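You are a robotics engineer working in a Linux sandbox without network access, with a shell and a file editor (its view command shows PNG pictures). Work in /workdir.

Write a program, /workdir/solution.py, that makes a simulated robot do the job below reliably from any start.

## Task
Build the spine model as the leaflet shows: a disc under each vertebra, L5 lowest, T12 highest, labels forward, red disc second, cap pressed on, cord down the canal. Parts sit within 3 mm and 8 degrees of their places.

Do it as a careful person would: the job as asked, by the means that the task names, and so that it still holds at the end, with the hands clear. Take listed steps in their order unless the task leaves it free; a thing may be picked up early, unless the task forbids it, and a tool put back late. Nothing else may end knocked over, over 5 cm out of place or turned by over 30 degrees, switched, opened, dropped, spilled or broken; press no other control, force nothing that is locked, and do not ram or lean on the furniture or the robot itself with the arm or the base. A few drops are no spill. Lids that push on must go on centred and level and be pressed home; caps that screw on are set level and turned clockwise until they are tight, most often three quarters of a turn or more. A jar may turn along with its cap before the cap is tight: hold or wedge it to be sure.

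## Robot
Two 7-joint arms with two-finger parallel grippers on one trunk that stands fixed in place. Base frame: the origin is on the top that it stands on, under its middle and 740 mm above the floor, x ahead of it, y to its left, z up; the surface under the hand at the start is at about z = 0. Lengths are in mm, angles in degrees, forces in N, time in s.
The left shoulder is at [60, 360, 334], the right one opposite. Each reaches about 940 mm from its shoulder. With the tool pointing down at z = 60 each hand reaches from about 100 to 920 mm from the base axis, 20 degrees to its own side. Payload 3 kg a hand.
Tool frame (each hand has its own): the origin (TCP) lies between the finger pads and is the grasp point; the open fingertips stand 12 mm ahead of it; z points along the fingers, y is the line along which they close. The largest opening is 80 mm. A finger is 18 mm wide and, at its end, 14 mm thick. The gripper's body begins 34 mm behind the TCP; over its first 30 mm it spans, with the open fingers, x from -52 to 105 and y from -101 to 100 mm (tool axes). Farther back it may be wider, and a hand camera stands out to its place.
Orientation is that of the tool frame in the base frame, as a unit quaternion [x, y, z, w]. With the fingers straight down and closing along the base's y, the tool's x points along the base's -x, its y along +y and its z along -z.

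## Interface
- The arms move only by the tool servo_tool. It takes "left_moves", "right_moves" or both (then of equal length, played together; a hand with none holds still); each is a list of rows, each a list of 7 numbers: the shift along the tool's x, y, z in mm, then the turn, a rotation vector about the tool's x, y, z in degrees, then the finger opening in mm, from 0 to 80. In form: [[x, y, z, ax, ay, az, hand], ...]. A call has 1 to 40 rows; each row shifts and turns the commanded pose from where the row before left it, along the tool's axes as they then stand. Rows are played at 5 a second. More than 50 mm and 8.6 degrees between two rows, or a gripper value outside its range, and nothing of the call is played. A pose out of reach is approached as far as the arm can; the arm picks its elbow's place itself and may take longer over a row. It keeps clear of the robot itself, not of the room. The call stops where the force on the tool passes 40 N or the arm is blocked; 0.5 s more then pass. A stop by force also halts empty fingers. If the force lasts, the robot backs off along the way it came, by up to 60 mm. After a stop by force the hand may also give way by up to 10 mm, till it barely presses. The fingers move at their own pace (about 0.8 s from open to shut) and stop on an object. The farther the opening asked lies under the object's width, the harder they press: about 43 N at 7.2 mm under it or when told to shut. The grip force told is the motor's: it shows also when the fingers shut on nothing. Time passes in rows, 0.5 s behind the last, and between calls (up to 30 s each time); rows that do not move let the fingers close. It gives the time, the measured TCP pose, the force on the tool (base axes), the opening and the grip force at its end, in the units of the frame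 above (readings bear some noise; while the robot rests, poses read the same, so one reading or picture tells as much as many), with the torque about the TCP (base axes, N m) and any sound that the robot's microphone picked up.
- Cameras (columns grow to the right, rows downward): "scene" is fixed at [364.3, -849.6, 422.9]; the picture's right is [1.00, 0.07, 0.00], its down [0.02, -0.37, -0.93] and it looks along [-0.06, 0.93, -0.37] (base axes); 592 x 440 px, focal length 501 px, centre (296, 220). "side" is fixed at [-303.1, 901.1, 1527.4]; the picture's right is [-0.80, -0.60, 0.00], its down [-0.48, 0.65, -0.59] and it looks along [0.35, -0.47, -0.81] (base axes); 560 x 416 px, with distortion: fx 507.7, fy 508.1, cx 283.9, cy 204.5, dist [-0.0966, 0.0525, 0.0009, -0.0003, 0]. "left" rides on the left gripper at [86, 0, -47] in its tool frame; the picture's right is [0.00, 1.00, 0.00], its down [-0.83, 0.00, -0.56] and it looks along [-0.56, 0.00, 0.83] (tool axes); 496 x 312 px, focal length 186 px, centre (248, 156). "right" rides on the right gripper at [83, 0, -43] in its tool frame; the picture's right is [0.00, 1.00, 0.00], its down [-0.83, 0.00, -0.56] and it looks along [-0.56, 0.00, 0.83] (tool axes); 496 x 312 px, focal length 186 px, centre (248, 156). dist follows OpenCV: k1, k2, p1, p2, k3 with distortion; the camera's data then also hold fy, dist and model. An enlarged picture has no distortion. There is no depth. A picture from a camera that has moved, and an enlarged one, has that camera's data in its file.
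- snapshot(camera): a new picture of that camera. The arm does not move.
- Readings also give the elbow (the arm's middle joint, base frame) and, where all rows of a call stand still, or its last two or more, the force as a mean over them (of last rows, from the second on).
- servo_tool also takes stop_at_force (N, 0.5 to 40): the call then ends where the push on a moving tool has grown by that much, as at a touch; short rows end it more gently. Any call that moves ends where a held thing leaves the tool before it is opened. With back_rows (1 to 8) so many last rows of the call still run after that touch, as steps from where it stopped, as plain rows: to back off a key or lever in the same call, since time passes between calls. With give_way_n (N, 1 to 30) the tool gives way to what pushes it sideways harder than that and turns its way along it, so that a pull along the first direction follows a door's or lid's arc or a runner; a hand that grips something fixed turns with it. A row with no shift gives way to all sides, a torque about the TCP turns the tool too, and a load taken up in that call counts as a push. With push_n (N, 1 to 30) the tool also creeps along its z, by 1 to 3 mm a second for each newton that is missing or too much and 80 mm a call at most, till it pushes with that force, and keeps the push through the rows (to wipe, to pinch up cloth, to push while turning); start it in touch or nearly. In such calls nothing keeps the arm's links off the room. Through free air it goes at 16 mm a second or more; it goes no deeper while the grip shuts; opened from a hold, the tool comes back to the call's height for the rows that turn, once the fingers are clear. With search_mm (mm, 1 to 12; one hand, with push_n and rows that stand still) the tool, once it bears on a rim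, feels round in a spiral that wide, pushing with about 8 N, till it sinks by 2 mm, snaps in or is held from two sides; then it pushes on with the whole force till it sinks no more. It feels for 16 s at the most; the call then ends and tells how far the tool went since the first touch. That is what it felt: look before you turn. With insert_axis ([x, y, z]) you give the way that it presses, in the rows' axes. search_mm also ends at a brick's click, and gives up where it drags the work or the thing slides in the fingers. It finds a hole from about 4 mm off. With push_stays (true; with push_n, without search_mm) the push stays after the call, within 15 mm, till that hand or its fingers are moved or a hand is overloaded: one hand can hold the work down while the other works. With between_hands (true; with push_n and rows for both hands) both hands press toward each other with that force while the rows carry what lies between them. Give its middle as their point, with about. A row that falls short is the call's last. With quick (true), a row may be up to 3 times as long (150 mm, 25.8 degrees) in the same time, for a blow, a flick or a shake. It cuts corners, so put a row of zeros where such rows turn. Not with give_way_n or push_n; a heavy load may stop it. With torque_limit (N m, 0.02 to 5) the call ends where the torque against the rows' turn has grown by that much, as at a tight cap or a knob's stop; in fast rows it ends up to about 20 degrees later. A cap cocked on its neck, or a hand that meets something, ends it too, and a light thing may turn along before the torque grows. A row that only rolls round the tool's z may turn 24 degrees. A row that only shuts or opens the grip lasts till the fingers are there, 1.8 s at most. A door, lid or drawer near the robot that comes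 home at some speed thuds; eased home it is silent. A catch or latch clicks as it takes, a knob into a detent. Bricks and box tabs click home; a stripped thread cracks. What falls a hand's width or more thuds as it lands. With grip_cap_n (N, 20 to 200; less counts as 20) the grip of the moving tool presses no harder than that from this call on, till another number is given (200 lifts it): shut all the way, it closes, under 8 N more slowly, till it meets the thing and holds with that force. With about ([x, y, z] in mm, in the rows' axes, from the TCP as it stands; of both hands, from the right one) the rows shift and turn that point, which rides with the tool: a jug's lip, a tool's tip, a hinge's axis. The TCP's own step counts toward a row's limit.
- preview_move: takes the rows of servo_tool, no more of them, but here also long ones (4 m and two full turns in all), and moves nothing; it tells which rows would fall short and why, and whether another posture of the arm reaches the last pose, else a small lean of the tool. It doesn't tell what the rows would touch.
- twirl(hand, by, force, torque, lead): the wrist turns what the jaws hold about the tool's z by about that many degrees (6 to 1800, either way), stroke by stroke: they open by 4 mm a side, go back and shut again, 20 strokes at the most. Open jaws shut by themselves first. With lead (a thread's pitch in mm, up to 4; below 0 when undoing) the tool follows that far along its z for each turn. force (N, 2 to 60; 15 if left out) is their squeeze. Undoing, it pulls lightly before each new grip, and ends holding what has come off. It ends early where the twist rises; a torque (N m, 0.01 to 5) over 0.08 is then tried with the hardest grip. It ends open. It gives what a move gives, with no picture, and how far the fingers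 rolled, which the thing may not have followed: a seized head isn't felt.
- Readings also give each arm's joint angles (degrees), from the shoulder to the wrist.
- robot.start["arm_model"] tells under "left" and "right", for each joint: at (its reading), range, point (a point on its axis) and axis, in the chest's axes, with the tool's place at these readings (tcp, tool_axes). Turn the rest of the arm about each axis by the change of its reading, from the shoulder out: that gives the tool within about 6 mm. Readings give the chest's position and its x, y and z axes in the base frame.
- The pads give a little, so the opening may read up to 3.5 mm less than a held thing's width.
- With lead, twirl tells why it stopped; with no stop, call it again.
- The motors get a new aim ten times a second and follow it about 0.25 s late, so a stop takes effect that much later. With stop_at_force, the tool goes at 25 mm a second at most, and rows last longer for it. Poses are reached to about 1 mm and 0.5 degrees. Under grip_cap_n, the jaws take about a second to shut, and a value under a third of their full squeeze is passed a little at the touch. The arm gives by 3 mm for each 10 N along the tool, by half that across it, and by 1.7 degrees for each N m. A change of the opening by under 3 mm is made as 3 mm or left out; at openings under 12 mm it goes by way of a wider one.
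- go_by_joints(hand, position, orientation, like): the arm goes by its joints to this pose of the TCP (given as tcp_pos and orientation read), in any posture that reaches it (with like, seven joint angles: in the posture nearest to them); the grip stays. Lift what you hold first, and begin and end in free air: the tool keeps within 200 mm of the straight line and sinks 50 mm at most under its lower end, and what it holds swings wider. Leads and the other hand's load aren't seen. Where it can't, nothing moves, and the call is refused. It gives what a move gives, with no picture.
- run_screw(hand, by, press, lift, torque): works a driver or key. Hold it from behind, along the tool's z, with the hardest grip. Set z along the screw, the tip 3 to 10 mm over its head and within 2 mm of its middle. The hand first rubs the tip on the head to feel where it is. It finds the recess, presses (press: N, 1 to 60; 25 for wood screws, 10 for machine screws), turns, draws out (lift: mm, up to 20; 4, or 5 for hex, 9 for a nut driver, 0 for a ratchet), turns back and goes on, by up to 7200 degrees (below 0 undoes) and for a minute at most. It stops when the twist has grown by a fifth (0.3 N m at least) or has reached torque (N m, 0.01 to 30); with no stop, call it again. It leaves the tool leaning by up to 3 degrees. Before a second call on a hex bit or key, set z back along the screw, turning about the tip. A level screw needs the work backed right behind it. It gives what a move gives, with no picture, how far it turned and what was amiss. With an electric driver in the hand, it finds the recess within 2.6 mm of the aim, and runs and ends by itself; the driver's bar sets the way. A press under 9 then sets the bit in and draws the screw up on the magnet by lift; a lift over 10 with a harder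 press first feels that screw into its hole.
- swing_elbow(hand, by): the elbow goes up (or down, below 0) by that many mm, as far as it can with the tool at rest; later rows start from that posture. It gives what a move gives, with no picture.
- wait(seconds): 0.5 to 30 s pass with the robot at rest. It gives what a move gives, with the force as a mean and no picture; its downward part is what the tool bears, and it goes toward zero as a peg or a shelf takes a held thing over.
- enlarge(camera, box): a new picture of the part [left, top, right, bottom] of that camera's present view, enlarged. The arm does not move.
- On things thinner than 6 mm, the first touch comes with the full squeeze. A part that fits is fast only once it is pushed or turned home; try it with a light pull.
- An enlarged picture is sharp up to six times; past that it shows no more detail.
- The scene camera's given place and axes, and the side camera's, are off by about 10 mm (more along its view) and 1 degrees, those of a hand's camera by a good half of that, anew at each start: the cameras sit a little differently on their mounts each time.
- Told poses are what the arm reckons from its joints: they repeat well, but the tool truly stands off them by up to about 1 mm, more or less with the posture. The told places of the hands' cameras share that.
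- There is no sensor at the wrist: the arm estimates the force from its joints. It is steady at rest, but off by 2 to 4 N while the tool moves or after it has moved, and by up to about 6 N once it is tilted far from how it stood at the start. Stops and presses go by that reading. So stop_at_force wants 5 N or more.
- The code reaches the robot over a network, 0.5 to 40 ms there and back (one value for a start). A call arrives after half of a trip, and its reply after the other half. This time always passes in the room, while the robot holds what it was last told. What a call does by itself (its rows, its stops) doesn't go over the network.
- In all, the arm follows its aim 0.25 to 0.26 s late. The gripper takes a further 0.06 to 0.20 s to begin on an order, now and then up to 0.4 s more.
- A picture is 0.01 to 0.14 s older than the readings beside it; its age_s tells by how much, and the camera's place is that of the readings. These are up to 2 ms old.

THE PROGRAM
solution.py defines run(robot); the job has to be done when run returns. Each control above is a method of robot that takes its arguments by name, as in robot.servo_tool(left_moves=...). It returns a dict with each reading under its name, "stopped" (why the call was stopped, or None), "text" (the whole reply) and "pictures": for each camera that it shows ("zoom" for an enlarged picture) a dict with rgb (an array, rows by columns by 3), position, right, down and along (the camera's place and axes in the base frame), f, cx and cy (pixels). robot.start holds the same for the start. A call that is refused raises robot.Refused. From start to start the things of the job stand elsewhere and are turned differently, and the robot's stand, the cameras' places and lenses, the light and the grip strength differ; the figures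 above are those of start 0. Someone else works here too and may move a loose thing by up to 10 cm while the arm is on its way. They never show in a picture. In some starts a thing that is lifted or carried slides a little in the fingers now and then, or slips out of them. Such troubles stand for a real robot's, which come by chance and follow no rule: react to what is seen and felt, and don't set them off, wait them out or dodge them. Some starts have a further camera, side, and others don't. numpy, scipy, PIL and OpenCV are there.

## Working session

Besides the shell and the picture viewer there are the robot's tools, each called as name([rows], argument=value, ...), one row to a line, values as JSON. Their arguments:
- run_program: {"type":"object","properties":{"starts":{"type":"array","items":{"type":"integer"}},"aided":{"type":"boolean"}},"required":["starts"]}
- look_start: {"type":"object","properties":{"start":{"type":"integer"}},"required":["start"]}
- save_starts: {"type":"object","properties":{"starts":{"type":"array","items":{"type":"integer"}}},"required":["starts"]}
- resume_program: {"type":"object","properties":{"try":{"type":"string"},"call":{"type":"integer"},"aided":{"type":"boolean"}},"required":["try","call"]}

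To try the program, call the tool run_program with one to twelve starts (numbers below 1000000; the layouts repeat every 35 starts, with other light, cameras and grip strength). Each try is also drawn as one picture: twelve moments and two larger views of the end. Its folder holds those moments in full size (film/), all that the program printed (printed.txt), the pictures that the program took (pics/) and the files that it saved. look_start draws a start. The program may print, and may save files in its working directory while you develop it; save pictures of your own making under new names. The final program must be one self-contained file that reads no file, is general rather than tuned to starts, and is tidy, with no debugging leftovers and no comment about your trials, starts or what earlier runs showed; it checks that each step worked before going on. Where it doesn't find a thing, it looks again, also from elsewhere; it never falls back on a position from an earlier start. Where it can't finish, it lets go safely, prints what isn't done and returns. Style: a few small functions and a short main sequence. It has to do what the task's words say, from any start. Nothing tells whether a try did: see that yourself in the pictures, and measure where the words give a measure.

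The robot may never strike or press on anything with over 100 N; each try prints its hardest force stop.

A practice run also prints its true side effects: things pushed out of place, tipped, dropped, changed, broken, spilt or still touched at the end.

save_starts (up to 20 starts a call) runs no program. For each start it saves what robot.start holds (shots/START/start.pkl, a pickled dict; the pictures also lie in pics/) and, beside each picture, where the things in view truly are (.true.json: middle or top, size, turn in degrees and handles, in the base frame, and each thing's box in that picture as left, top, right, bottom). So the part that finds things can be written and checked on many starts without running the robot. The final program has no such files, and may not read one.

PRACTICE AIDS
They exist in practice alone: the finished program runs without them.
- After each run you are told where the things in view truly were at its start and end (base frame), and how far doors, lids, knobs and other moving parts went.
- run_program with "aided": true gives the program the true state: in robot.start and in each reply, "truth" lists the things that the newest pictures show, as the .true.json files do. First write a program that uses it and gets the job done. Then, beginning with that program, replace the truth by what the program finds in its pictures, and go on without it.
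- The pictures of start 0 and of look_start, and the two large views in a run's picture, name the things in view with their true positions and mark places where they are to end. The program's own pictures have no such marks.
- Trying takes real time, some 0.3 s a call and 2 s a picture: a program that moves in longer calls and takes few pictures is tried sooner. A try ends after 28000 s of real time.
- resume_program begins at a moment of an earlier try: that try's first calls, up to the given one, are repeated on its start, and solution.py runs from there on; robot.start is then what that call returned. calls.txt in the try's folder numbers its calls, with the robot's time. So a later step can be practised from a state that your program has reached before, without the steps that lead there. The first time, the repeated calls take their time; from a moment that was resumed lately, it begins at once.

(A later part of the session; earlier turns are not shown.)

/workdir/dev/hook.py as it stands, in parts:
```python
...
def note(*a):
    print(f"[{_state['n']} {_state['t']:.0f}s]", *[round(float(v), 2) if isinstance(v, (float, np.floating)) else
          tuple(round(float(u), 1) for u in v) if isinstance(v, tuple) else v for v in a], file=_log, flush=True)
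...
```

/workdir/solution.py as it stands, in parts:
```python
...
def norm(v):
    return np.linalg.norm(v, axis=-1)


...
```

run_program(starts=[119,3515,7016,10518,14020,17521,21024,24526,28027,31530,35031,38503])

```text
start 119: the program ran to its end; ended at 853 s after 763 calls; force stops 0; side effects: none; picture: runs/050_start119/film.png
truly, at the start (base frame, mm): sacrum stand middle [187.0, -167.0, 161.0], turned 41.0 degrees; spinal disc middle [107.0, -541.0, 5.0], turned 154.0 degrees; purple-tipped vertebra middle [363.0, 152.0, 20.0], turned -85.0 degrees; bulging disc middle [301.0, -406.0, 9.0], turned -96.0 degrees; blue-tipped vertebra middle [255.0, 248.0, 20.0], turned -94.0 degrees; spinal disc middle [233.0, -340.0, 9.0], turned -86.0 degrees; green-tipped vertebra middle [363.0, 50.0, 20.0], turned -90.0 degrees; spinal disc middle [301.0, -472.0, 9.0], turned -81.0 degrees; yellow-tipped vertebra middle [255.0, 152.0, 20.0], turned -85.0 degrees; spinal disc middle [233.0, -406.0, 9.0], turned -96.0 degrees; orange-tipped vertebra middle [364.0, 248.0, 20.0], turned -94.0 degrees; spinal disc middle [301.0, -340.0, 9.0], turned -86.0 degrees; red-tipped vertebra middle [229.0, 37.0, 20.0], turned 3.0 degrees; spinal cord rod middle [381.0, -428.0, 18.0], turned 180.0 degrees; end cap middle [220.0, -550.0, 16.0], turned 157.0 degrees; health booklet middle [684.0, -101.0, 388.0], turned -90.0 degrees
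truly, at the end (base frame, mm): sacrum stand middle [188.0, -167.0, 161.0], turned 41.0 degrees; spinal disc middle [194.0, -174.0, 274.0], turned -139.0 degrees; purple-tipped vertebra middle [178.0, -155.0, 125.0], turned 41.0 degrees; bulging disc middle [194.0, -175.0, 139.0], turned 42.0 degrees; blue-tipped vertebra middle [177.0, -155.0, 159.0], turned 41.0 degrees; spinal disc middle [194.0, -175.0, 240.0], turned 41.0 degrees; green-tipped vertebra middle [178.0, -154.0, 193.0], turned 40.0 degrees; spinal disc middle [194.0, -175.0, 105.0], turned 41.0 degrees; yellow-tipped vertebra middle [178.0, -154.0, 227.0], turned 39.0 degrees; spinal disc middle [194.0, -174.0, 173.0], turned 41.0 degrees; orange-tipped vertebra middle [177.0, -155.0, 261.0], turned 41.0 degrees; spinal disc middle [194.0, -174.0, 207.0], turned 41.0 degrees; red-tipped vertebra middle [177.0, -154.0, 294.0], turned 41.0 degrees; spinal cord rod middle [177.0, -152.0, 224.0], turned -110.0 degrees; end cap middle [194.0, -174.0, 317.0], turned 153.0 degrees; health booklet middle [684.0, 74.0, 388.0], turned -90.0 degrees
The spine model is built.

start 3515: the program ran to its end; ended at 945 s after 767 calls; force stops 0; side effects: none; picture: runs/050_start3515/film.png
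truly, at the start (base frame, mm): sacrum stand middle [177.0, 72.0, 161.0], turned 104.0 degrees; spinal disc middle [236.0, -275.0, 9.0], turned -79.0 degrees; purple-tipped vertebra middle [351.0, 367.0, 20.0], turned -85.0 degrees; bulging disc middle [302.0, -207.0, 9.0], turned -94.0 degrees; blue-tipped vertebra middle [243.0, 463.0, 20.0], turned -94.0 degrees; spinal disc middle [232.0, -143.0, 9.0], turned -84.0 degrees; green-tipped vertebra middle [351.0, 265.0, 20.0], turned -90.0 degrees; spinal disc middle [304.0, -273.0, 9.0], turned -79.0 degrees; yellow-tipped vertebra middle [244.0, 367.0, 20.0], turned -85.0 degrees; spinal disc middle [234.0, -209.0, 9.0], turned -94.0 degrees; orange-tipped vertebra middle [361.0, 476.0, 20.0], turned 3.0 degrees; spinal disc middle [300.0, -141.0, 9.0], turned -84.0 degrees; red-tipped vertebra middle [244.0, 265.0, 20.0], turned -90.0 degrees; spinal cord rod middle [383.0, -226.0, 18.0], turned -178.0 degrees; end cap middle [227.0, -353.0, 16.0], turned -13.0 degrees; health booklet middle [684.0, -76.0, 388.0], turned -90.0 degrees
truly, at the end (base frame, mm): sacrum stand middle [177.0, 72.0, 161.0], turned 104.0 degrees; spinal disc middle [187.0, 75.0, 207.0], turned -75.0 degrees; purple-tipped vertebra middle [162.0, 67.0, 125.0], turned 107.0 degrees; bulging disc middle [187.0, 75.0, 139.0], turned -77.0 degrees; blue-tipped vertebra middle [161.0, 69.0, 159.0], turned 103.0 degrees; spinal disc middle [187.0, 75.0, 240.0], turned -76.0 degrees; green-tipped vertebra middle [162.0, 68.0, 193.0], turned 105.0 degrees; spinal disc middle [187.0, 75.0, 105.0], turned -73.0 degrees; yellow-tipped vertebra middle [161.0, 68.0, 227.0], turned 104.0 degrees; spinal disc middle [187.0, 74.0, 173.0], turned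 -75.0 degrees; orange-tipped vertebra middle [161.0, 68.0, 261.0], turned 103.0 degrees; spinal disc middle [186.0, 75.0, 274.0], turned -76.0 degrees; red-tipped vertebra middle [160.0, 70.0, 294.0], turned 101.0 degrees; spinal cord rod middle [159.0, 68.0, 224.0], turned -142.0 degrees; end cap middle [187.0, 75.0, 317.0], turned 2.0 degrees; health booklet middle [684.0, -76.0, 388.0], turned -90.0 degrees
Trying again: L4 did not go in.
Trying again: L4 did not go in.
Trying again: the cord is no longer where it was.
The spine model is built.

start 7016: the program ran to its end; ended at 817 s after 706 calls; force stops 0; side effects: none; picture: runs/050_start7016/film.png
truly, at the start (base frame, mm): sacrum stand middle [179.0, 27.0, 161.0], turned -157.0 degrees; spinal disc middle [233.0, -272.0, 9.0], turned -81.0 degrees; purple-tipped vertebra middle [354.0, 364.0, 20.0], turned -87.0 degrees; bulging disc middle [301.0, -206.0, 9.0], turned -96.0 degrees; blue-tipped vertebra middle [251.0, 464.0, 20.0], turned -96.0 degrees; spinal disc middle [233.0, -140.0, 9.0], turned -86.0 degrees; green-tipped vertebra middle [363.0, 232.0, 20.0], turned 93.0 degrees; spinal disc middle [301.0, -272.0, 9.0], turned -81.0 degrees; yellow-tipped vertebra middle [247.0, 368.0, 20.0], turned -87.0 degrees; spinal disc middle [233.0, -206.0, 9.0], turned -96.0 degrees; orange-tipped vertebra middle [359.0, 459.0, 20.0], turned -96.0 degrees; spinal disc middle [301.0, -140.0, 9.0], turned -86.0 degrees; red-tipped vertebra middle [244.0, 266.0, 20.0], turned -92.0 degrees; spinal cord rod middle [381.0, -228.0, 18.0], turned 180.0 degrees; end cap middle [230.0, -388.0, 12.0], turned 139.0 degrees; health booklet middle [684.0, 274.0, 388.0], turned -90.0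 degrees
truly, at the end (base frame, mm): sacrum stand middle [178.0, 27.0, 161.0], turned -158.0 degrees; spinal disc middle [174.0, 37.0, 173.0], turned -157.0 degrees; purple-tipped vertebra middle [186.0, 14.0, 125.0], turned -154.0 degrees; bulging disc middle [175.0, 37.0, 139.0], turned -158.0 degrees; blue-tipped vertebra middle [185.0, 13.0, 159.0], turned -158.0 degrees; spinal disc middle [175.0, 37.0, 240.0], turned -157.0 degrees; green-tipped vertebra middle [186.0, 13.0, 193.0], turned -154.0 degrees; spinal disc middle [175.0, 37.0, 105.0], turned -155.0 degrees; yellow-tipped vertebra middle [186.0, 13.0, 227.0], turned -154.0 degrees; spinal disc middle [175.0, 37.0, 207.0], turned -158.0 degrees; orange-tipped vertebra middle [185.0, 12.0, 261.0], turned -156.0 degrees; spinal disc middle [175.0, 37.0, 274.0], turned -158.0 degrees; red-tipped vertebra middle [185.0, 12.0, 294.0], turned -158.0 degrees; spinal cord rod middle [185.0, 12.0, 224.0], turned -73.0 degrees; end cap middle [175.0, 37.0, 317.0], turned 160.0 degrees; health booklet middle [684.0, 274.0, 388.0], turned -90.0 degrees
Trying again: the grip on the red disc is wrong.
The spine model is built.

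start 10518: the program ran to its end; ended at 1172 s after 949 calls; force stops 0; side effects: none; picture: runs/050_start10518/film.png
truly, at the start (base frame, mm): sacrum stand middle [176.0, 25.0, 161.0], turned 141.0 degrees; spinal disc middle [242.0, -280.0, 9.0], turned -86.0 degrees; purple-tipped vertebra middle [363.0, 352.0, 20.0], turned -85.0 degrees; bulging disc middle [316.0, -221.0, 9.0], turned -101.0 degrees; blue-tipped vertebra middle [255.0, 448.0, 20.0], turned -94.0 degrees; spinal disc middle [254.0, -148.0, 9.0], turned -91.0 degrees; green-tipped vertebra middle [367.0, 242.0, 20.0], turned 2.0 degrees; spinal disc middle [309.0, -286.0, 9.0], turned -86.0 degrees; yellow-tipped vertebra middle [255.0, 352.0, 20.0], turned -85.0 degrees; spinal disc middle [248.0, -214.0, 9.0], turned -101.0 degrees; orange-tipped vertebra middle [364.0, 448.0, 20.0], turned -94.0 degrees; spinal disc middle [322.0, -155.0, 9.0], turned -91.0 degrees; red-tipped vertebra middle [256.0, 250.0, 20.0], turned -90.0 degrees; spinal cord rod middle [393.0, -250.0, 18.0], turned 175.0 degrees; end cap middle [268.0, -341.0, 16.0], turned -95.0 degrees; health booklet middle [684.0, -76.0, 388.0], turned -90.0 degrees
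truly, at the end (base frame, mm): sacrum stand middle [177.0, 25.0, 161.0], turned 141.0 degrees; spinal disc middle [183.0, 33.0, 173.0], turned -39.0 degrees; purple-tipped vertebra middle [167.0, 13.0, 125.0], turned 140.0 degrees; bulging disc middle [183.0, 33.0, 139.0], turned -38.0 degrees; blue-tipped vertebra middle [167.0, 13.0, 159.0], turned 142.0 degrees; spinal disc middle [183.0, 33.0, 274.0], turned -39.0 degrees; green-tipped vertebra middle [167.0, 13.0, 193.0], turned 143.0 degrees; spinal disc middle [183.0, 33.0, 105.0], turned -42.0 degrees; yellow-tipped vertebra middle [167.0, 13.0, 227.0], turned 142.0 degrees; spinal disc middle [183.0, 33.0, 207.0], turned -39.0 degrees; orange-tipped vertebra middle [166.0, 13.0, 261.0], turned 140.0 degrees; spinal disc middle [183.0, 33.0, 240.0], turned -40.0 degrees; red-tipped vertebra middle [166.0, 12.0, 294.0], turned 142.0 degrees; spinal cord rod middle [165.0, 13.0, 224.0], turned -89.0 degrees; end cap middle [183.0, 33.0, 317.0], turned -98.0 degrees; health booklet middle [684.0, 274.0, 388.0], turned -90.0 degrees
Trying again: L1 is no longer where it was.
Trying again: T12 slipped out of the fingers.
Trying again: T12 slipped out of the fingers.
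The spine model is built.

start 14020: the program ran to its end; ended at 813 s after 713 calls; force stops 0; side effects: none; picture: runs/050_start14020/film.png
truly, at the start (base frame, mm): sacrum stand middle [282.0, 58.0, 161.0], turned -20.0 degrees; spinal disc middle [234.0, -274.0, 9.0], turned -82.0 degrees; purple-tipped vertebra middle [358.0, 336.0, 20.0], turned -82.0 degrees; bulging disc middle [303.0, -209.0, 9.0], turned -97.0 degrees; blue-tipped vertebra middle [246.0, 427.0, 20.0], turned -91.0 degrees; spinal disc middle [236.0, -142.0, 9.0], turned -87.0 degrees; green-tipped vertebra middle [363.0, 234.0, 20.0], turned -87.0 degrees; spinal disc middle [302.0, -275.0, 9.0], turned -82.0 degrees; yellow-tipped vertebra middle [251.0, 331.0, 20.0], turned -82.0 degrees; spinal disc middle [235.0, -208.0, 9.0], turned -97.0 degrees; orange-tipped vertebra middle [354.0, 432.0, 20.0], turned -91.0 degrees; spinal disc middle [304.0, -143.0, 9.0], turned -87.0 degrees; red-tipped vertebra middle [256.0, 229.0, 20.0], turned -87.0 degrees; spinal cord rod middle [383.0, -232.0, 18.0], turned 179.0 degrees; end cap middle [266.0, -333.0, 16.0], turned -91.0 degrees; health booklet middle [684.0, 274.0, 388.0], turned -90.0 degrees
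truly, at the end (base frame, mm): sacrum stand middle [281.0, 57.0, 161.0], turned -19.0 degrees; spinal disc middle [278.0, 47.0, 105.0], turned -19.0 degrees; purple-tipped vertebra middle [286.0, 71.0, 125.0], turned -18.0 degrees; bulging disc middle [278.0, 47.0, 139.0], turned -20.0 degrees; blue-tipped vertebra middle [287.0, 71.0, 159.0], turned -22.0 degrees; spinal disc middle [277.0, 48.0, 274.0], turned -19.0 degrees; green-tipped vertebra middle [286.0, 72.0, 193.0], turned -17.0 degrees; spinal disc middle [278.0, 47.0, 173.0], turned -22.0 degrees; yellow-tipped vertebra middle [286.0, 72.0, 227.0], turned -17.0 degrees; spinal disc middle [278.0, 47.0, 207.0], turned -19.0 degrees; orange-tipped vertebra middle [287.0, 72.0, 261.0], turned -19.0 degrees; spinal disc middle [278.0, 47.0, 240.0], turned -20.0 degrees; red-tipped vertebra middle [285.0, 73.0, 294.0], turned -17.0 degrees; spinal cord rod middle [286.0, 73.0, 224.0], turned -112.0 degrees; end cap middle [278.0, 47.0, 317.0], turned -117.0 degrees; health booklet middle [684.0, 274.0, 388.0], turned -90.0 degrees
Trying again: a blue disc is no longer where it was.
The spine model is built.

start 17521: the program ran to its end; ended at 797 s after 731 calls; force stops 0; side effects: none; picture: runs/050_start17521/film.png
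truly, at the start (base frame, mm): sacrum stand middle [262.0, 57.0, 161.0], turned -36.0 degrees; spinal disc middle [241.0, -271.0, 9.0], turned -77.0 degrees; purple-tipped vertebra middle [350.0, 345.0, 20.0], turned -85.0 degrees; bulging disc middle [304.0, -200.0, 9.0], turned -92.0 degrees; blue-tipped vertebra middle [237.0, 467.0, 20.0], turned 89.0 degrees; spinal disc middle [232.0, -139.0, 9.0], turned -82.0 degrees; green-tipped vertebra middle [350.0, 243.0, 20.0], turned -90.0 degrees; spinal disc middle [309.0, -266.0, 9.0], turned -77.0 degrees; yellow-tipped vertebra middle [243.0, 345.0, 20.0], turned -85.0 degrees; spinal disc middle [237.0, -205.0, 9.0], turned -92.0 degrees; orange-tipped vertebra middle [351.0, 441.0, 20.0], turned -94.0 degrees; spinal disc middle [300.0, -135.0, 9.0], turned -82.0 degrees; red-tipped vertebra middle [243.0, 243.0, 20.0], turned -90.0 degrees; spinal cord rod middle [386.0, -217.0, 18.0], turned -176.0 degrees; end cap middle [215.0, -342.0, 16.0], turned -35.0 degrees; health booklet middle [684.0, -76.0, 388.0], turned -90.0 degrees
truly, at the end (base frame, mm): sacrum stand middle [261.0, 57.0, 161.0], turned -37.0 degrees; spinal disc middle [255.0, 49.0, 173.0], turned -38.0 degrees; purple-tipped vertebra middle [269.0, 71.0, 125.0], turned -33.0 degrees; bulging disc middle [256.0, 49.0, 139.0], turned -37.0 degrees; blue-tipped vertebra middle [270.0, 71.0, 159.0], turned -33.0 degrees; spinal disc middle [255.0, 49.0, 240.0], turned -37.0 degrees; green-tipped vertebra middle [271.0, 70.0, 193.0], turned -37.0 degrees; spinal disc middle [256.0, 49.0, 105.0], turned -35.0 degrees; yellow-tipped vertebra middle [272.0, 70.0, 227.0], turned -38.0 degrees; spinal disc middle [255.0, 49.0, 207.0], turned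 -37.0 degrees; orange-tipped vertebra middle [271.0, 70.0, 261.0], turned -37.0 degrees; spinal disc middle [255.0, 49.0, 274.0], turned -37.0 degrees; red-tipped vertebra middle [272.0, 71.0, 294.0], turned -37.0 degrees; spinal cord rod middle [271.0, 72.0, 224.0], turned -87.0 degrees; end cap middle [255.0, 49.0, 317.0], turned -26.0 degrees; health booklet middle [684.0, 274.0, 388.0], turned -90.0 degrees
Trying again: the cord is no longer where it was.
The spine model is built.

start 21024: the program ran to its end; ended at 890 s after 783 calls; force stops 0; side effects: none; picture: runs/050_start21024/film.png
truly, at the start (base frame, mm): sacrum stand middle [299.0, 44.0, 161.0], turned 62.0 degrees; spinal disc middle [232.0, -255.0, 9.0], turned -84.0 degrees; purple-tipped vertebra middle [352.0, 352.0, 20.0], turned -85.0 degrees; bulging disc middle [304.0, -193.0, 9.0], turned -99.0 degrees; blue-tipped vertebra middle [245.0, 448.0, 20.0], turned -94.0 degrees; spinal disc middle [240.0, -123.0, 9.0], turned -89.0 degrees; green-tipped vertebra middle [352.0, 249.0, 20.0], turned -90.0 degrees; spinal disc middle [300.0, -259.0, 9.0], turned -84.0 degrees; yellow-tipped vertebra middle [245.0, 353.0, 20.0], turned -85.0 degrees; spinal disc middle [236.0, -189.0, 9.0], turned -99.0 degrees; orange-tipped vertebra middle [354.0, 448.0, 20.0], turned -94.0 degrees; spinal disc middle [307.0, -127.0, 9.0], turned -89.0 degrees; red-tipped vertebra middle [245.0, 250.0, 20.0], turned -90.0 degrees; spinal cord rod middle [382.0, -219.0, 18.0], turned 177.0 degrees; end cap middle [274.0, -388.0, 12.0], turned -13.0 degrees; health booklet middle [684.0, 274.0, 388.0], turned -90.0 degrees
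truly, at the end (base frame, mm): sacrum stand middle [299.0, 45.0, 161.0], turned 61.0 degrees; spinal disc middle [308.0, 40.0, 173.0], turned -118.0 degrees; purple-tipped vertebra middle [286.0, 54.0, 125.0], turned 57.0 degrees; bulging disc middle [308.0, 41.0, 139.0], turned -119.0 degrees; blue-tipped vertebra middle [285.0, 53.0, 159.0], turned 61.0 degrees; spinal disc middle [307.0, 40.0, 274.0], turned -119.0 degrees; green-tipped vertebra middle [285.0, 53.0, 193.0], turned 59.0 degrees; spinal disc middle [308.0, 40.0, 105.0], turned -122.0 degrees; yellow-tipped vertebra middle [285.0, 53.0, 227.0], turned 61.0 degrees; spinal disc middle [308.0, 40.0, 207.0], turned -119.0 degrees; orange-tipped vertebra middle [284.0, 53.0, 261.0], turned 60.0 degrees; spinal disc middle [308.0, 40.0, 240.0], turned 62.0 degrees; red-tipped vertebra middle [284.0, 53.0, 294.0], turned 62.0 degrees; spinal cord rod middle [284.0, 54.0, 224.0], turned -95.0 degrees; end cap middle [308.0, 40.0, 317.0], turned -33.0 degrees; health booklet middle [684.0, 274.0, 388.0], turned -90.0 degrees
Trying again: L5 slipped out of the fingers.
The spine model is built.

start 24526: the program ran to its end; ended at 860 s after 711 calls; force stops 0; side effects: none; picture: runs/050_start24526/film.png
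truly, at the start (base frame, mm): sacrum stand middle [200.0, -55.0, 161.0], turned -53.0 degrees; spinal disc middle [214.0, -415.0, 9.0], turned 111.0 degrees; purple-tipped vertebra middle [351.0, 282.0, 20.0], turned -82.0 degrees; bulging disc middle [299.0, -301.0, 9.0], turned -96.0 degrees; blue-tipped vertebra middle [239.0, 373.0, 20.0], turned -91.0 degrees; spinal disc middle [232.0, -235.0, 9.0], turned -86.0 degrees; green-tipped vertebra middle [357.0, 180.0, 20.0], turned -87.0 degrees; spinal disc middle [299.0, -367.0, 9.0], turned -81.0 degrees; yellow-tipped vertebra middle [244.0, 277.0, 20.0], turned -82.0 degrees; spinal disc middle [231.0, -301.0, 9.0], turned -96.0 degrees; orange-tipped vertebra middle [348.0, 378.0, 20.0], turned -91.0 degrees; spinal disc middle [300.0, -235.0, 9.0], turned -86.0 degrees; red-tipped vertebra middle [250.0, 175.0, 20.0], turned -87.0 degrees; spinal cord rod middle [379.0, -323.0, 18.0], turned 180.0 degrees; end cap middle [143.0, -481.0, 12.0], turned 58.0 degrees; health booklet middle [684.0, -1.0, 388.0], turned -90.0 degrees
truly, at the end (base frame, mm): sacrum stand middle [200.0, -55.0, 161.0], turned -53.0 degrees; spinal disc middle [192.0, -61.0, 173.0], turned 128.0 degrees; purple-tipped vertebra middle [213.0, -45.0, 125.0], turned -53.0 degrees; bulging disc middle [192.0, -61.0, 139.0], turned -53.0 degrees; blue-tipped vertebra middle [213.0, -45.0, 159.0], turned -53.0 degrees; spinal disc middle [192.0, -61.0, 274.0], turned -52.0 degrees; green-tipped vertebra middle [213.0, -45.0, 193.0], turned -53.0 degrees; spinal disc middle [192.0, -61.0, 105.0], turned -54.0 degrees; yellow-tipped vertebra middle [213.0, -45.0, 227.0], turned -52.0 degrees; spinal disc middle [192.0, -61.0,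 207.0], turned -53.0 degrees; orange-tipped vertebra middle [214.0, -45.0, 261.0], turned -54.0 degrees; spinal disc middle [192.0, -61.0, 240.0], turned -53.0 degrees; red-tipped vertebra middle [214.0, -45.0, 294.0], turned -54.0 degrees; spinal cord rod middle [214.0, -44.0, 224.0], turned -114.0 degrees; end cap middle [192.0, -61.0, 317.0], turned 49.0 degrees; health booklet middle [684.0, 174.0, 388.0], turned -90.0 degrees
Trying again: a blue disc slipped out of the fingers.
The spine model is built.

start 28027: the program ran to its end; ended at 741 s after 653 calls; force stops 0; side effects: none; picture: runs/050_start28027/film.png
truly, at the start (base frame, mm): sacrum stand middle [319.0, -174.0, 161.0], turned -106.0 degrees; spinal disc middle [109.0, -514.0, 5.0], turned -133.0 degrees; purple-tipped vertebra middle [363.0, 152.0, 20.0], turned -85.0 degrees; bulging disc middle [319.0, -421.0, 9.0], turned -102.0 degrees; blue-tipped vertebra middle [255.0, 248.0, 20.0], turned -94.0 degrees; spinal disc middle [258.0, -348.0, 9.0], turned -92.0 degrees; green-tipped vertebra middle [363.0, 50.0, 20.0], turned -90.0 degrees; spinal disc middle [313.0, -487.0, 9.0], turned -87.0 degrees; yellow-tipped vertebra middle [255.0, 152.0, 20.0], turned -85.0 degrees; spinal disc middle [252.0, -414.0, 9.0], turned -102.0 degrees; orange-tipped vertebra middle [366.0, 312.0, 21.0], turned -20.0 degrees; spinal disc middle [326.0, -355.0, 9.0], turned -92.0 degrees; red-tipped vertebra middle [256.0, 50.0, 20.0], turned -90.0 degrees; spinal cord rod middle [397.0, -451.0, 18.0], turned 174.0 degrees; end cap middle [271.0, -541.0, 16.0], turned -96.0 degrees; health booklet middle [684.0, 74.0, 388.0], turned -90.0 degrees
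truly, at the end (base frame, mm): sacrum stand middle [319.0, -174.0, 161.0], turned -106.0 degrees; spinal disc middle [309.0, -171.0, 274.0], turned -102.0 degrees; purple-tipped vertebra middle [334.0, -178.0, 125.0], turned -107.0 degrees; bulging disc middle [309.0, -171.0, 139.0], turned -103.0 degrees; blue-tipped vertebra middle [335.0, -176.0, 159.0], turned -102.0 degrees; spinal disc middle [309.0, -171.0, 207.0], turned -104.0 degrees; green-tipped vertebra middle [335.0, -178.0, 193.0], turned -105.0 degrees; spinal disc middle [309.0, -171.0, 105.0], turned -106.0 degrees; yellow-tipped vertebra middle [335.0, -178.0, 227.0], turned -105.0 degrees; spinal disc middle [309.0, -171.0, 173.0], turned -105.0 degrees; orange-tipped vertebra middle [335.0, -178.0, 260.0], turned -104.0 degrees; spinal disc middle [309.0, -171.0, 240.0], turned -104.0 degrees; red-tipped vertebra middle [336.0, -178.0, 294.0], turned -104.0 degrees; spinal cord rod middle [336.0, -179.0, 224.0], turned -132.0 degrees; end cap middle [309.0, -171.0, 317.0], turned -112.0 degrees; health booklet middle [684.0, 74.0, 388.0], turned -90.0 degrees
Trying again: the red disc is no longer where it was.
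The spine model is built.

start 31530: the program ran to its end; ended at 744 s after 655 calls; force stops 0; side effects: none; picture: runs/050_start31530/film.png
truly, at the start (base frame, mm): sacrum stand middle [255.0, 14.0, 161.0], turned -65.0 degrees; spinal disc middle [216.0, -341.0, 9.0], turned -110.0 degrees; purple-tipped vertebra middle [350.0, 289.0, 20.0], turned -85.0 degrees; bulging disc middle [301.0, -256.0, 9.0], turned -96.0 degrees; blue-tipped vertebra middle [242.0, 385.0, 20.0], turned -94.0 degrees; spinal disc middle [233.0, -190.0, 9.0], turned -86.0 degrees; green-tipped vertebra middle [351.0, 187.0, 20.0], turned -90.0 degrees; spinal disc middle [301.0, -322.0, 9.0], turned -81.0 degrees; yellow-tipped vertebra middle [243.0, 289.0, 20.0], turned -85.0 degrees; spinal disc middle [233.0, -256.0, 9.0], turned -96.0 degrees; orange-tipped vertebra middle [351.0, 385.0, 20.0], turned -94.0 degrees; spinal disc middle [301.0, -190.0, 9.0], turned -86.0 degrees; red-tipped vertebra middle [244.0, 186.0, 20.0], turned -90.0 degrees; spinal cord rod middle [381.0, -278.0, 18.0], turned 180.0 degrees; end cap middle [278.0, -433.0, 12.0], turned -143.0 degrees; health booklet middle [684.0, 224.0, 388.0], turned -90.0 degrees
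truly, at the end (base frame, mm): sacrum stand middle [254.0, 14.0, 161.0], turned -65.0 degrees; spinal disc middle [245.0, 10.0, 173.0], turned -66.0 degrees; purple-tipped vertebra middle [269.0, 20.0, 125.0], turned -65.0 degrees; bulging disc middle [245.0, 10.0, 139.0], turned -65.0 degrees; blue-tipped vertebra middle [269.0, 20.0, 159.0], turned -66.0 degrees; spinal disc middle [245.0, 10.0, 240.0], turned -65.0 degrees; green-tipped vertebra middle [269.0, 20.0, 193.0], turned -69.0 degrees; spinal disc middle [245.0, 10.0, 105.0], turned -65.0 degrees; yellow-tipped vertebra middle [270.0, 20.0, 227.0], turned -67.0 degrees; spinal disc middle [245.0, 10.0, 207.0], turned -65.0 degrees; orange-tipped vertebra middle [269.0, 23.0, 261.0], turned -61.0 degrees; spinal disc middle [245.0, 10.0, 274.0], turned -63.0 degrees; red-tipped vertebra middle [270.0, 20.0, 295.0], turned -69.0 degrees; spinal cord rod middle [271.0, 21.0, 224.0], turned -84.0 degrees; end cap middle [245.0, 10.0, 317.0], turned -161.0 degrees; health booklet middle [684.0, 224.0, 388.0], turned -90.0 degrees
The spine model is built.

start 35031: the program ran to its end; ended at 1000 s after 824 calls; force stops 0; side effects: none; picture: runs/050_start35031/film.png
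truly, at the start (base frame, mm): sacrum stand middle [165.0, -19.0, 161.0], turned 32.0 degrees; spinal disc middle [193.0, -318.0, 9.0], turned -83.0 degrees; purple-tipped vertebra middle [308.0, 278.0, 20.0], turned -86.0 degrees; bulging disc middle [264.0, -255.0, 9.0], turned -98.0 degrees; blue-tipped vertebra middle [203.0, 377.0, 20.0], turned -95.0 degrees; spinal disc middle [198.0, -186.0, 9.0], turned -88.0 degrees; green-tipped vertebra middle [307.0, 176.0, 20.0], turned -91.0 degrees; spinal disc middle [261.0, -321.0, 9.0], turned -83.0 degrees; yellow-tipped vertebra middle [201.0, 281.0, 20.0], turned -86.0 degrees; spinal disc middle [196.0, -252.0, 9.0], turned -98.0 degrees; orange-tipped vertebra middle [312.0, 374.0, 20.0], turned -95.0 degrees; spinal disc middle [266.0, -189.0, 9.0], turned -88.0 degrees; red-tipped vertebra middle [199.0, 175.0, 20.0], turned 86.0 degrees; spinal cord rod middle [343.0, -280.0, 18.0], turned 178.0 degrees; end cap middle [223.0, -377.0, 16.0], turned -92.0 degrees; health booklet middle [634.0, 49.0, 388.0], turned -90.0 degrees
truly, at the end (base frame, mm): sacrum stand middle [166.0, -19.0, 161.0], turned 32.0 degrees; spinal disc middle [171.0, -27.0, 173.0], turned 32.0 degrees; purple-tipped vertebra middle [158.0, -6.0, 125.0], turned 32.0 degrees; bulging disc middle [171.0, -28.0, 139.0], turned -148.0 degrees; blue-tipped vertebra middle [158.0, -5.0, 159.0], turned 31.0 degrees; spinal disc middle [171.0, -28.0, 274.0], turned -148.0 degrees; green-tipped vertebra middle [156.0, -6.0, 193.0], turned 35.0 degrees; spinal disc middle [172.0, -28.0, 105.0], turned -148.0 degrees; yellow-tipped vertebra middle [157.0, -6.0, 227.0], turned 32.0 degrees; spinal disc middle [171.0, -27.0, 207.0],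 turned -149.0 degrees; orange-tipped vertebra middle [156.0, -6.0, 261.0], turned 34.0 degrees; spinal disc middle [171.0, -28.0, 240.0], turned -147.0 degrees; red-tipped vertebra middle [156.0, -5.0, 294.0], turned 34.0 degrees; spinal cord rod middle [157.0, -5.0, 224.0], turned -109.0 degrees; end cap middle [171.0, -28.0, 317.0], turned -106.0 degrees; health booklet middle [634.0, 224.0, 388.0], turned -90.0 degrees
Trying again: L4 is no longer where it was.
The spine model is built.

start 38503: the program ran to its end; ended at 784 s after 689 calls; force stops 0; side effects: none; picture: runs/050_start38503/film.png
truly, at the start (base frame, mm): sacrum stand middle [237.0, 35.0, 161.0], turned -115.0 degrees; spinal disc middle [236.0, -265.0, 9.0], turned -84.0 degrees; purple-tipped vertebra middle [357.0, 373.0, 20.0], turned -84.0 degrees; bulging disc middle [307.0, -203.0, 9.0], turned -99.0 degrees; blue-tipped vertebra middle [247.0, 467.0, 20.0], turned -93.0 degrees; spinal disc middle [243.0, -134.0, 9.0], turned -89.0 degrees; green-tipped vertebra middle [359.0, 270.0, 20.0], turned -89.0 degrees; spinal disc middle [304.0, -269.0, 9.0], turned -84.0 degrees; yellow-tipped vertebra middle [250.0, 371.0, 20.0], turned -84.0 degrees; spinal disc middle [239.0, -200.0, 9.0], turned -99.0 degrees; orange-tipped vertebra middle [356.0, 469.0, 20.0], turned -93.0 degrees; spinal disc middle [311.0, -137.0, 9.0], turned -89.0 degrees; red-tipped vertebra middle [252.0, 268.0, 20.0], turned -89.0 degrees; spinal cord rod middle [386.0, -230.0, 18.0], turned 177.0 degrees; end cap middle [213.0, -333.0, 16.0], turned 23.0 degrees; health booklet middle [684.0, -76.0, 388.0], turned -90.0 degrees
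truly, at the end (base frame, mm): sacrum stand middle [238.0, 35.0, 161.0], turned -115.0 degrees; spinal disc middle [229.0, 39.0, 105.0], turned -115.0 degrees; purple-tipped vertebra middle [251.0, 27.0, 125.0], turned -118.0 degrees; bulging disc middle [228.0, 39.0, 139.0], turned -115.0 degrees; blue-tipped vertebra middle [252.0, 28.0, 159.0], turned -115.0 degrees; spinal disc middle [229.0, 39.0, 274.0], turned -113.0 degrees; green-tipped vertebra middle [252.0, 29.0, 193.0], turned -112.0 degrees; spinal disc middle [228.0, 40.0, 173.0], turned -114.0 degrees; yellow-tipped vertebra middle [252.0, 28.0, 227.0], turned -116.0 degrees; spinal disc middle [228.0, 39.0, 207.0], turned -115.0 degrees; orange-tipped vertebra middle [252.0, 28.0, 261.0], turned -114.0 degrees; spinal disc middle [229.0, 39.0, 240.0], turned -115.0 degrees; red-tipped vertebra middle [253.0, 27.0, 294.0], turned -116.0 degrees; spinal cord rod middle [252.0, 28.0, 224.0], turned 180.0 degrees; end cap middle [228.0, 39.0, 317.0], turned 44.0 degrees; health booklet middle [684.0, 274.0, 388.0], turned -90.0 degrees
Trying again: a blue disc is no longer where it was.
Trying again: T12 slipped out of the fingers.
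The spine model is built.
```

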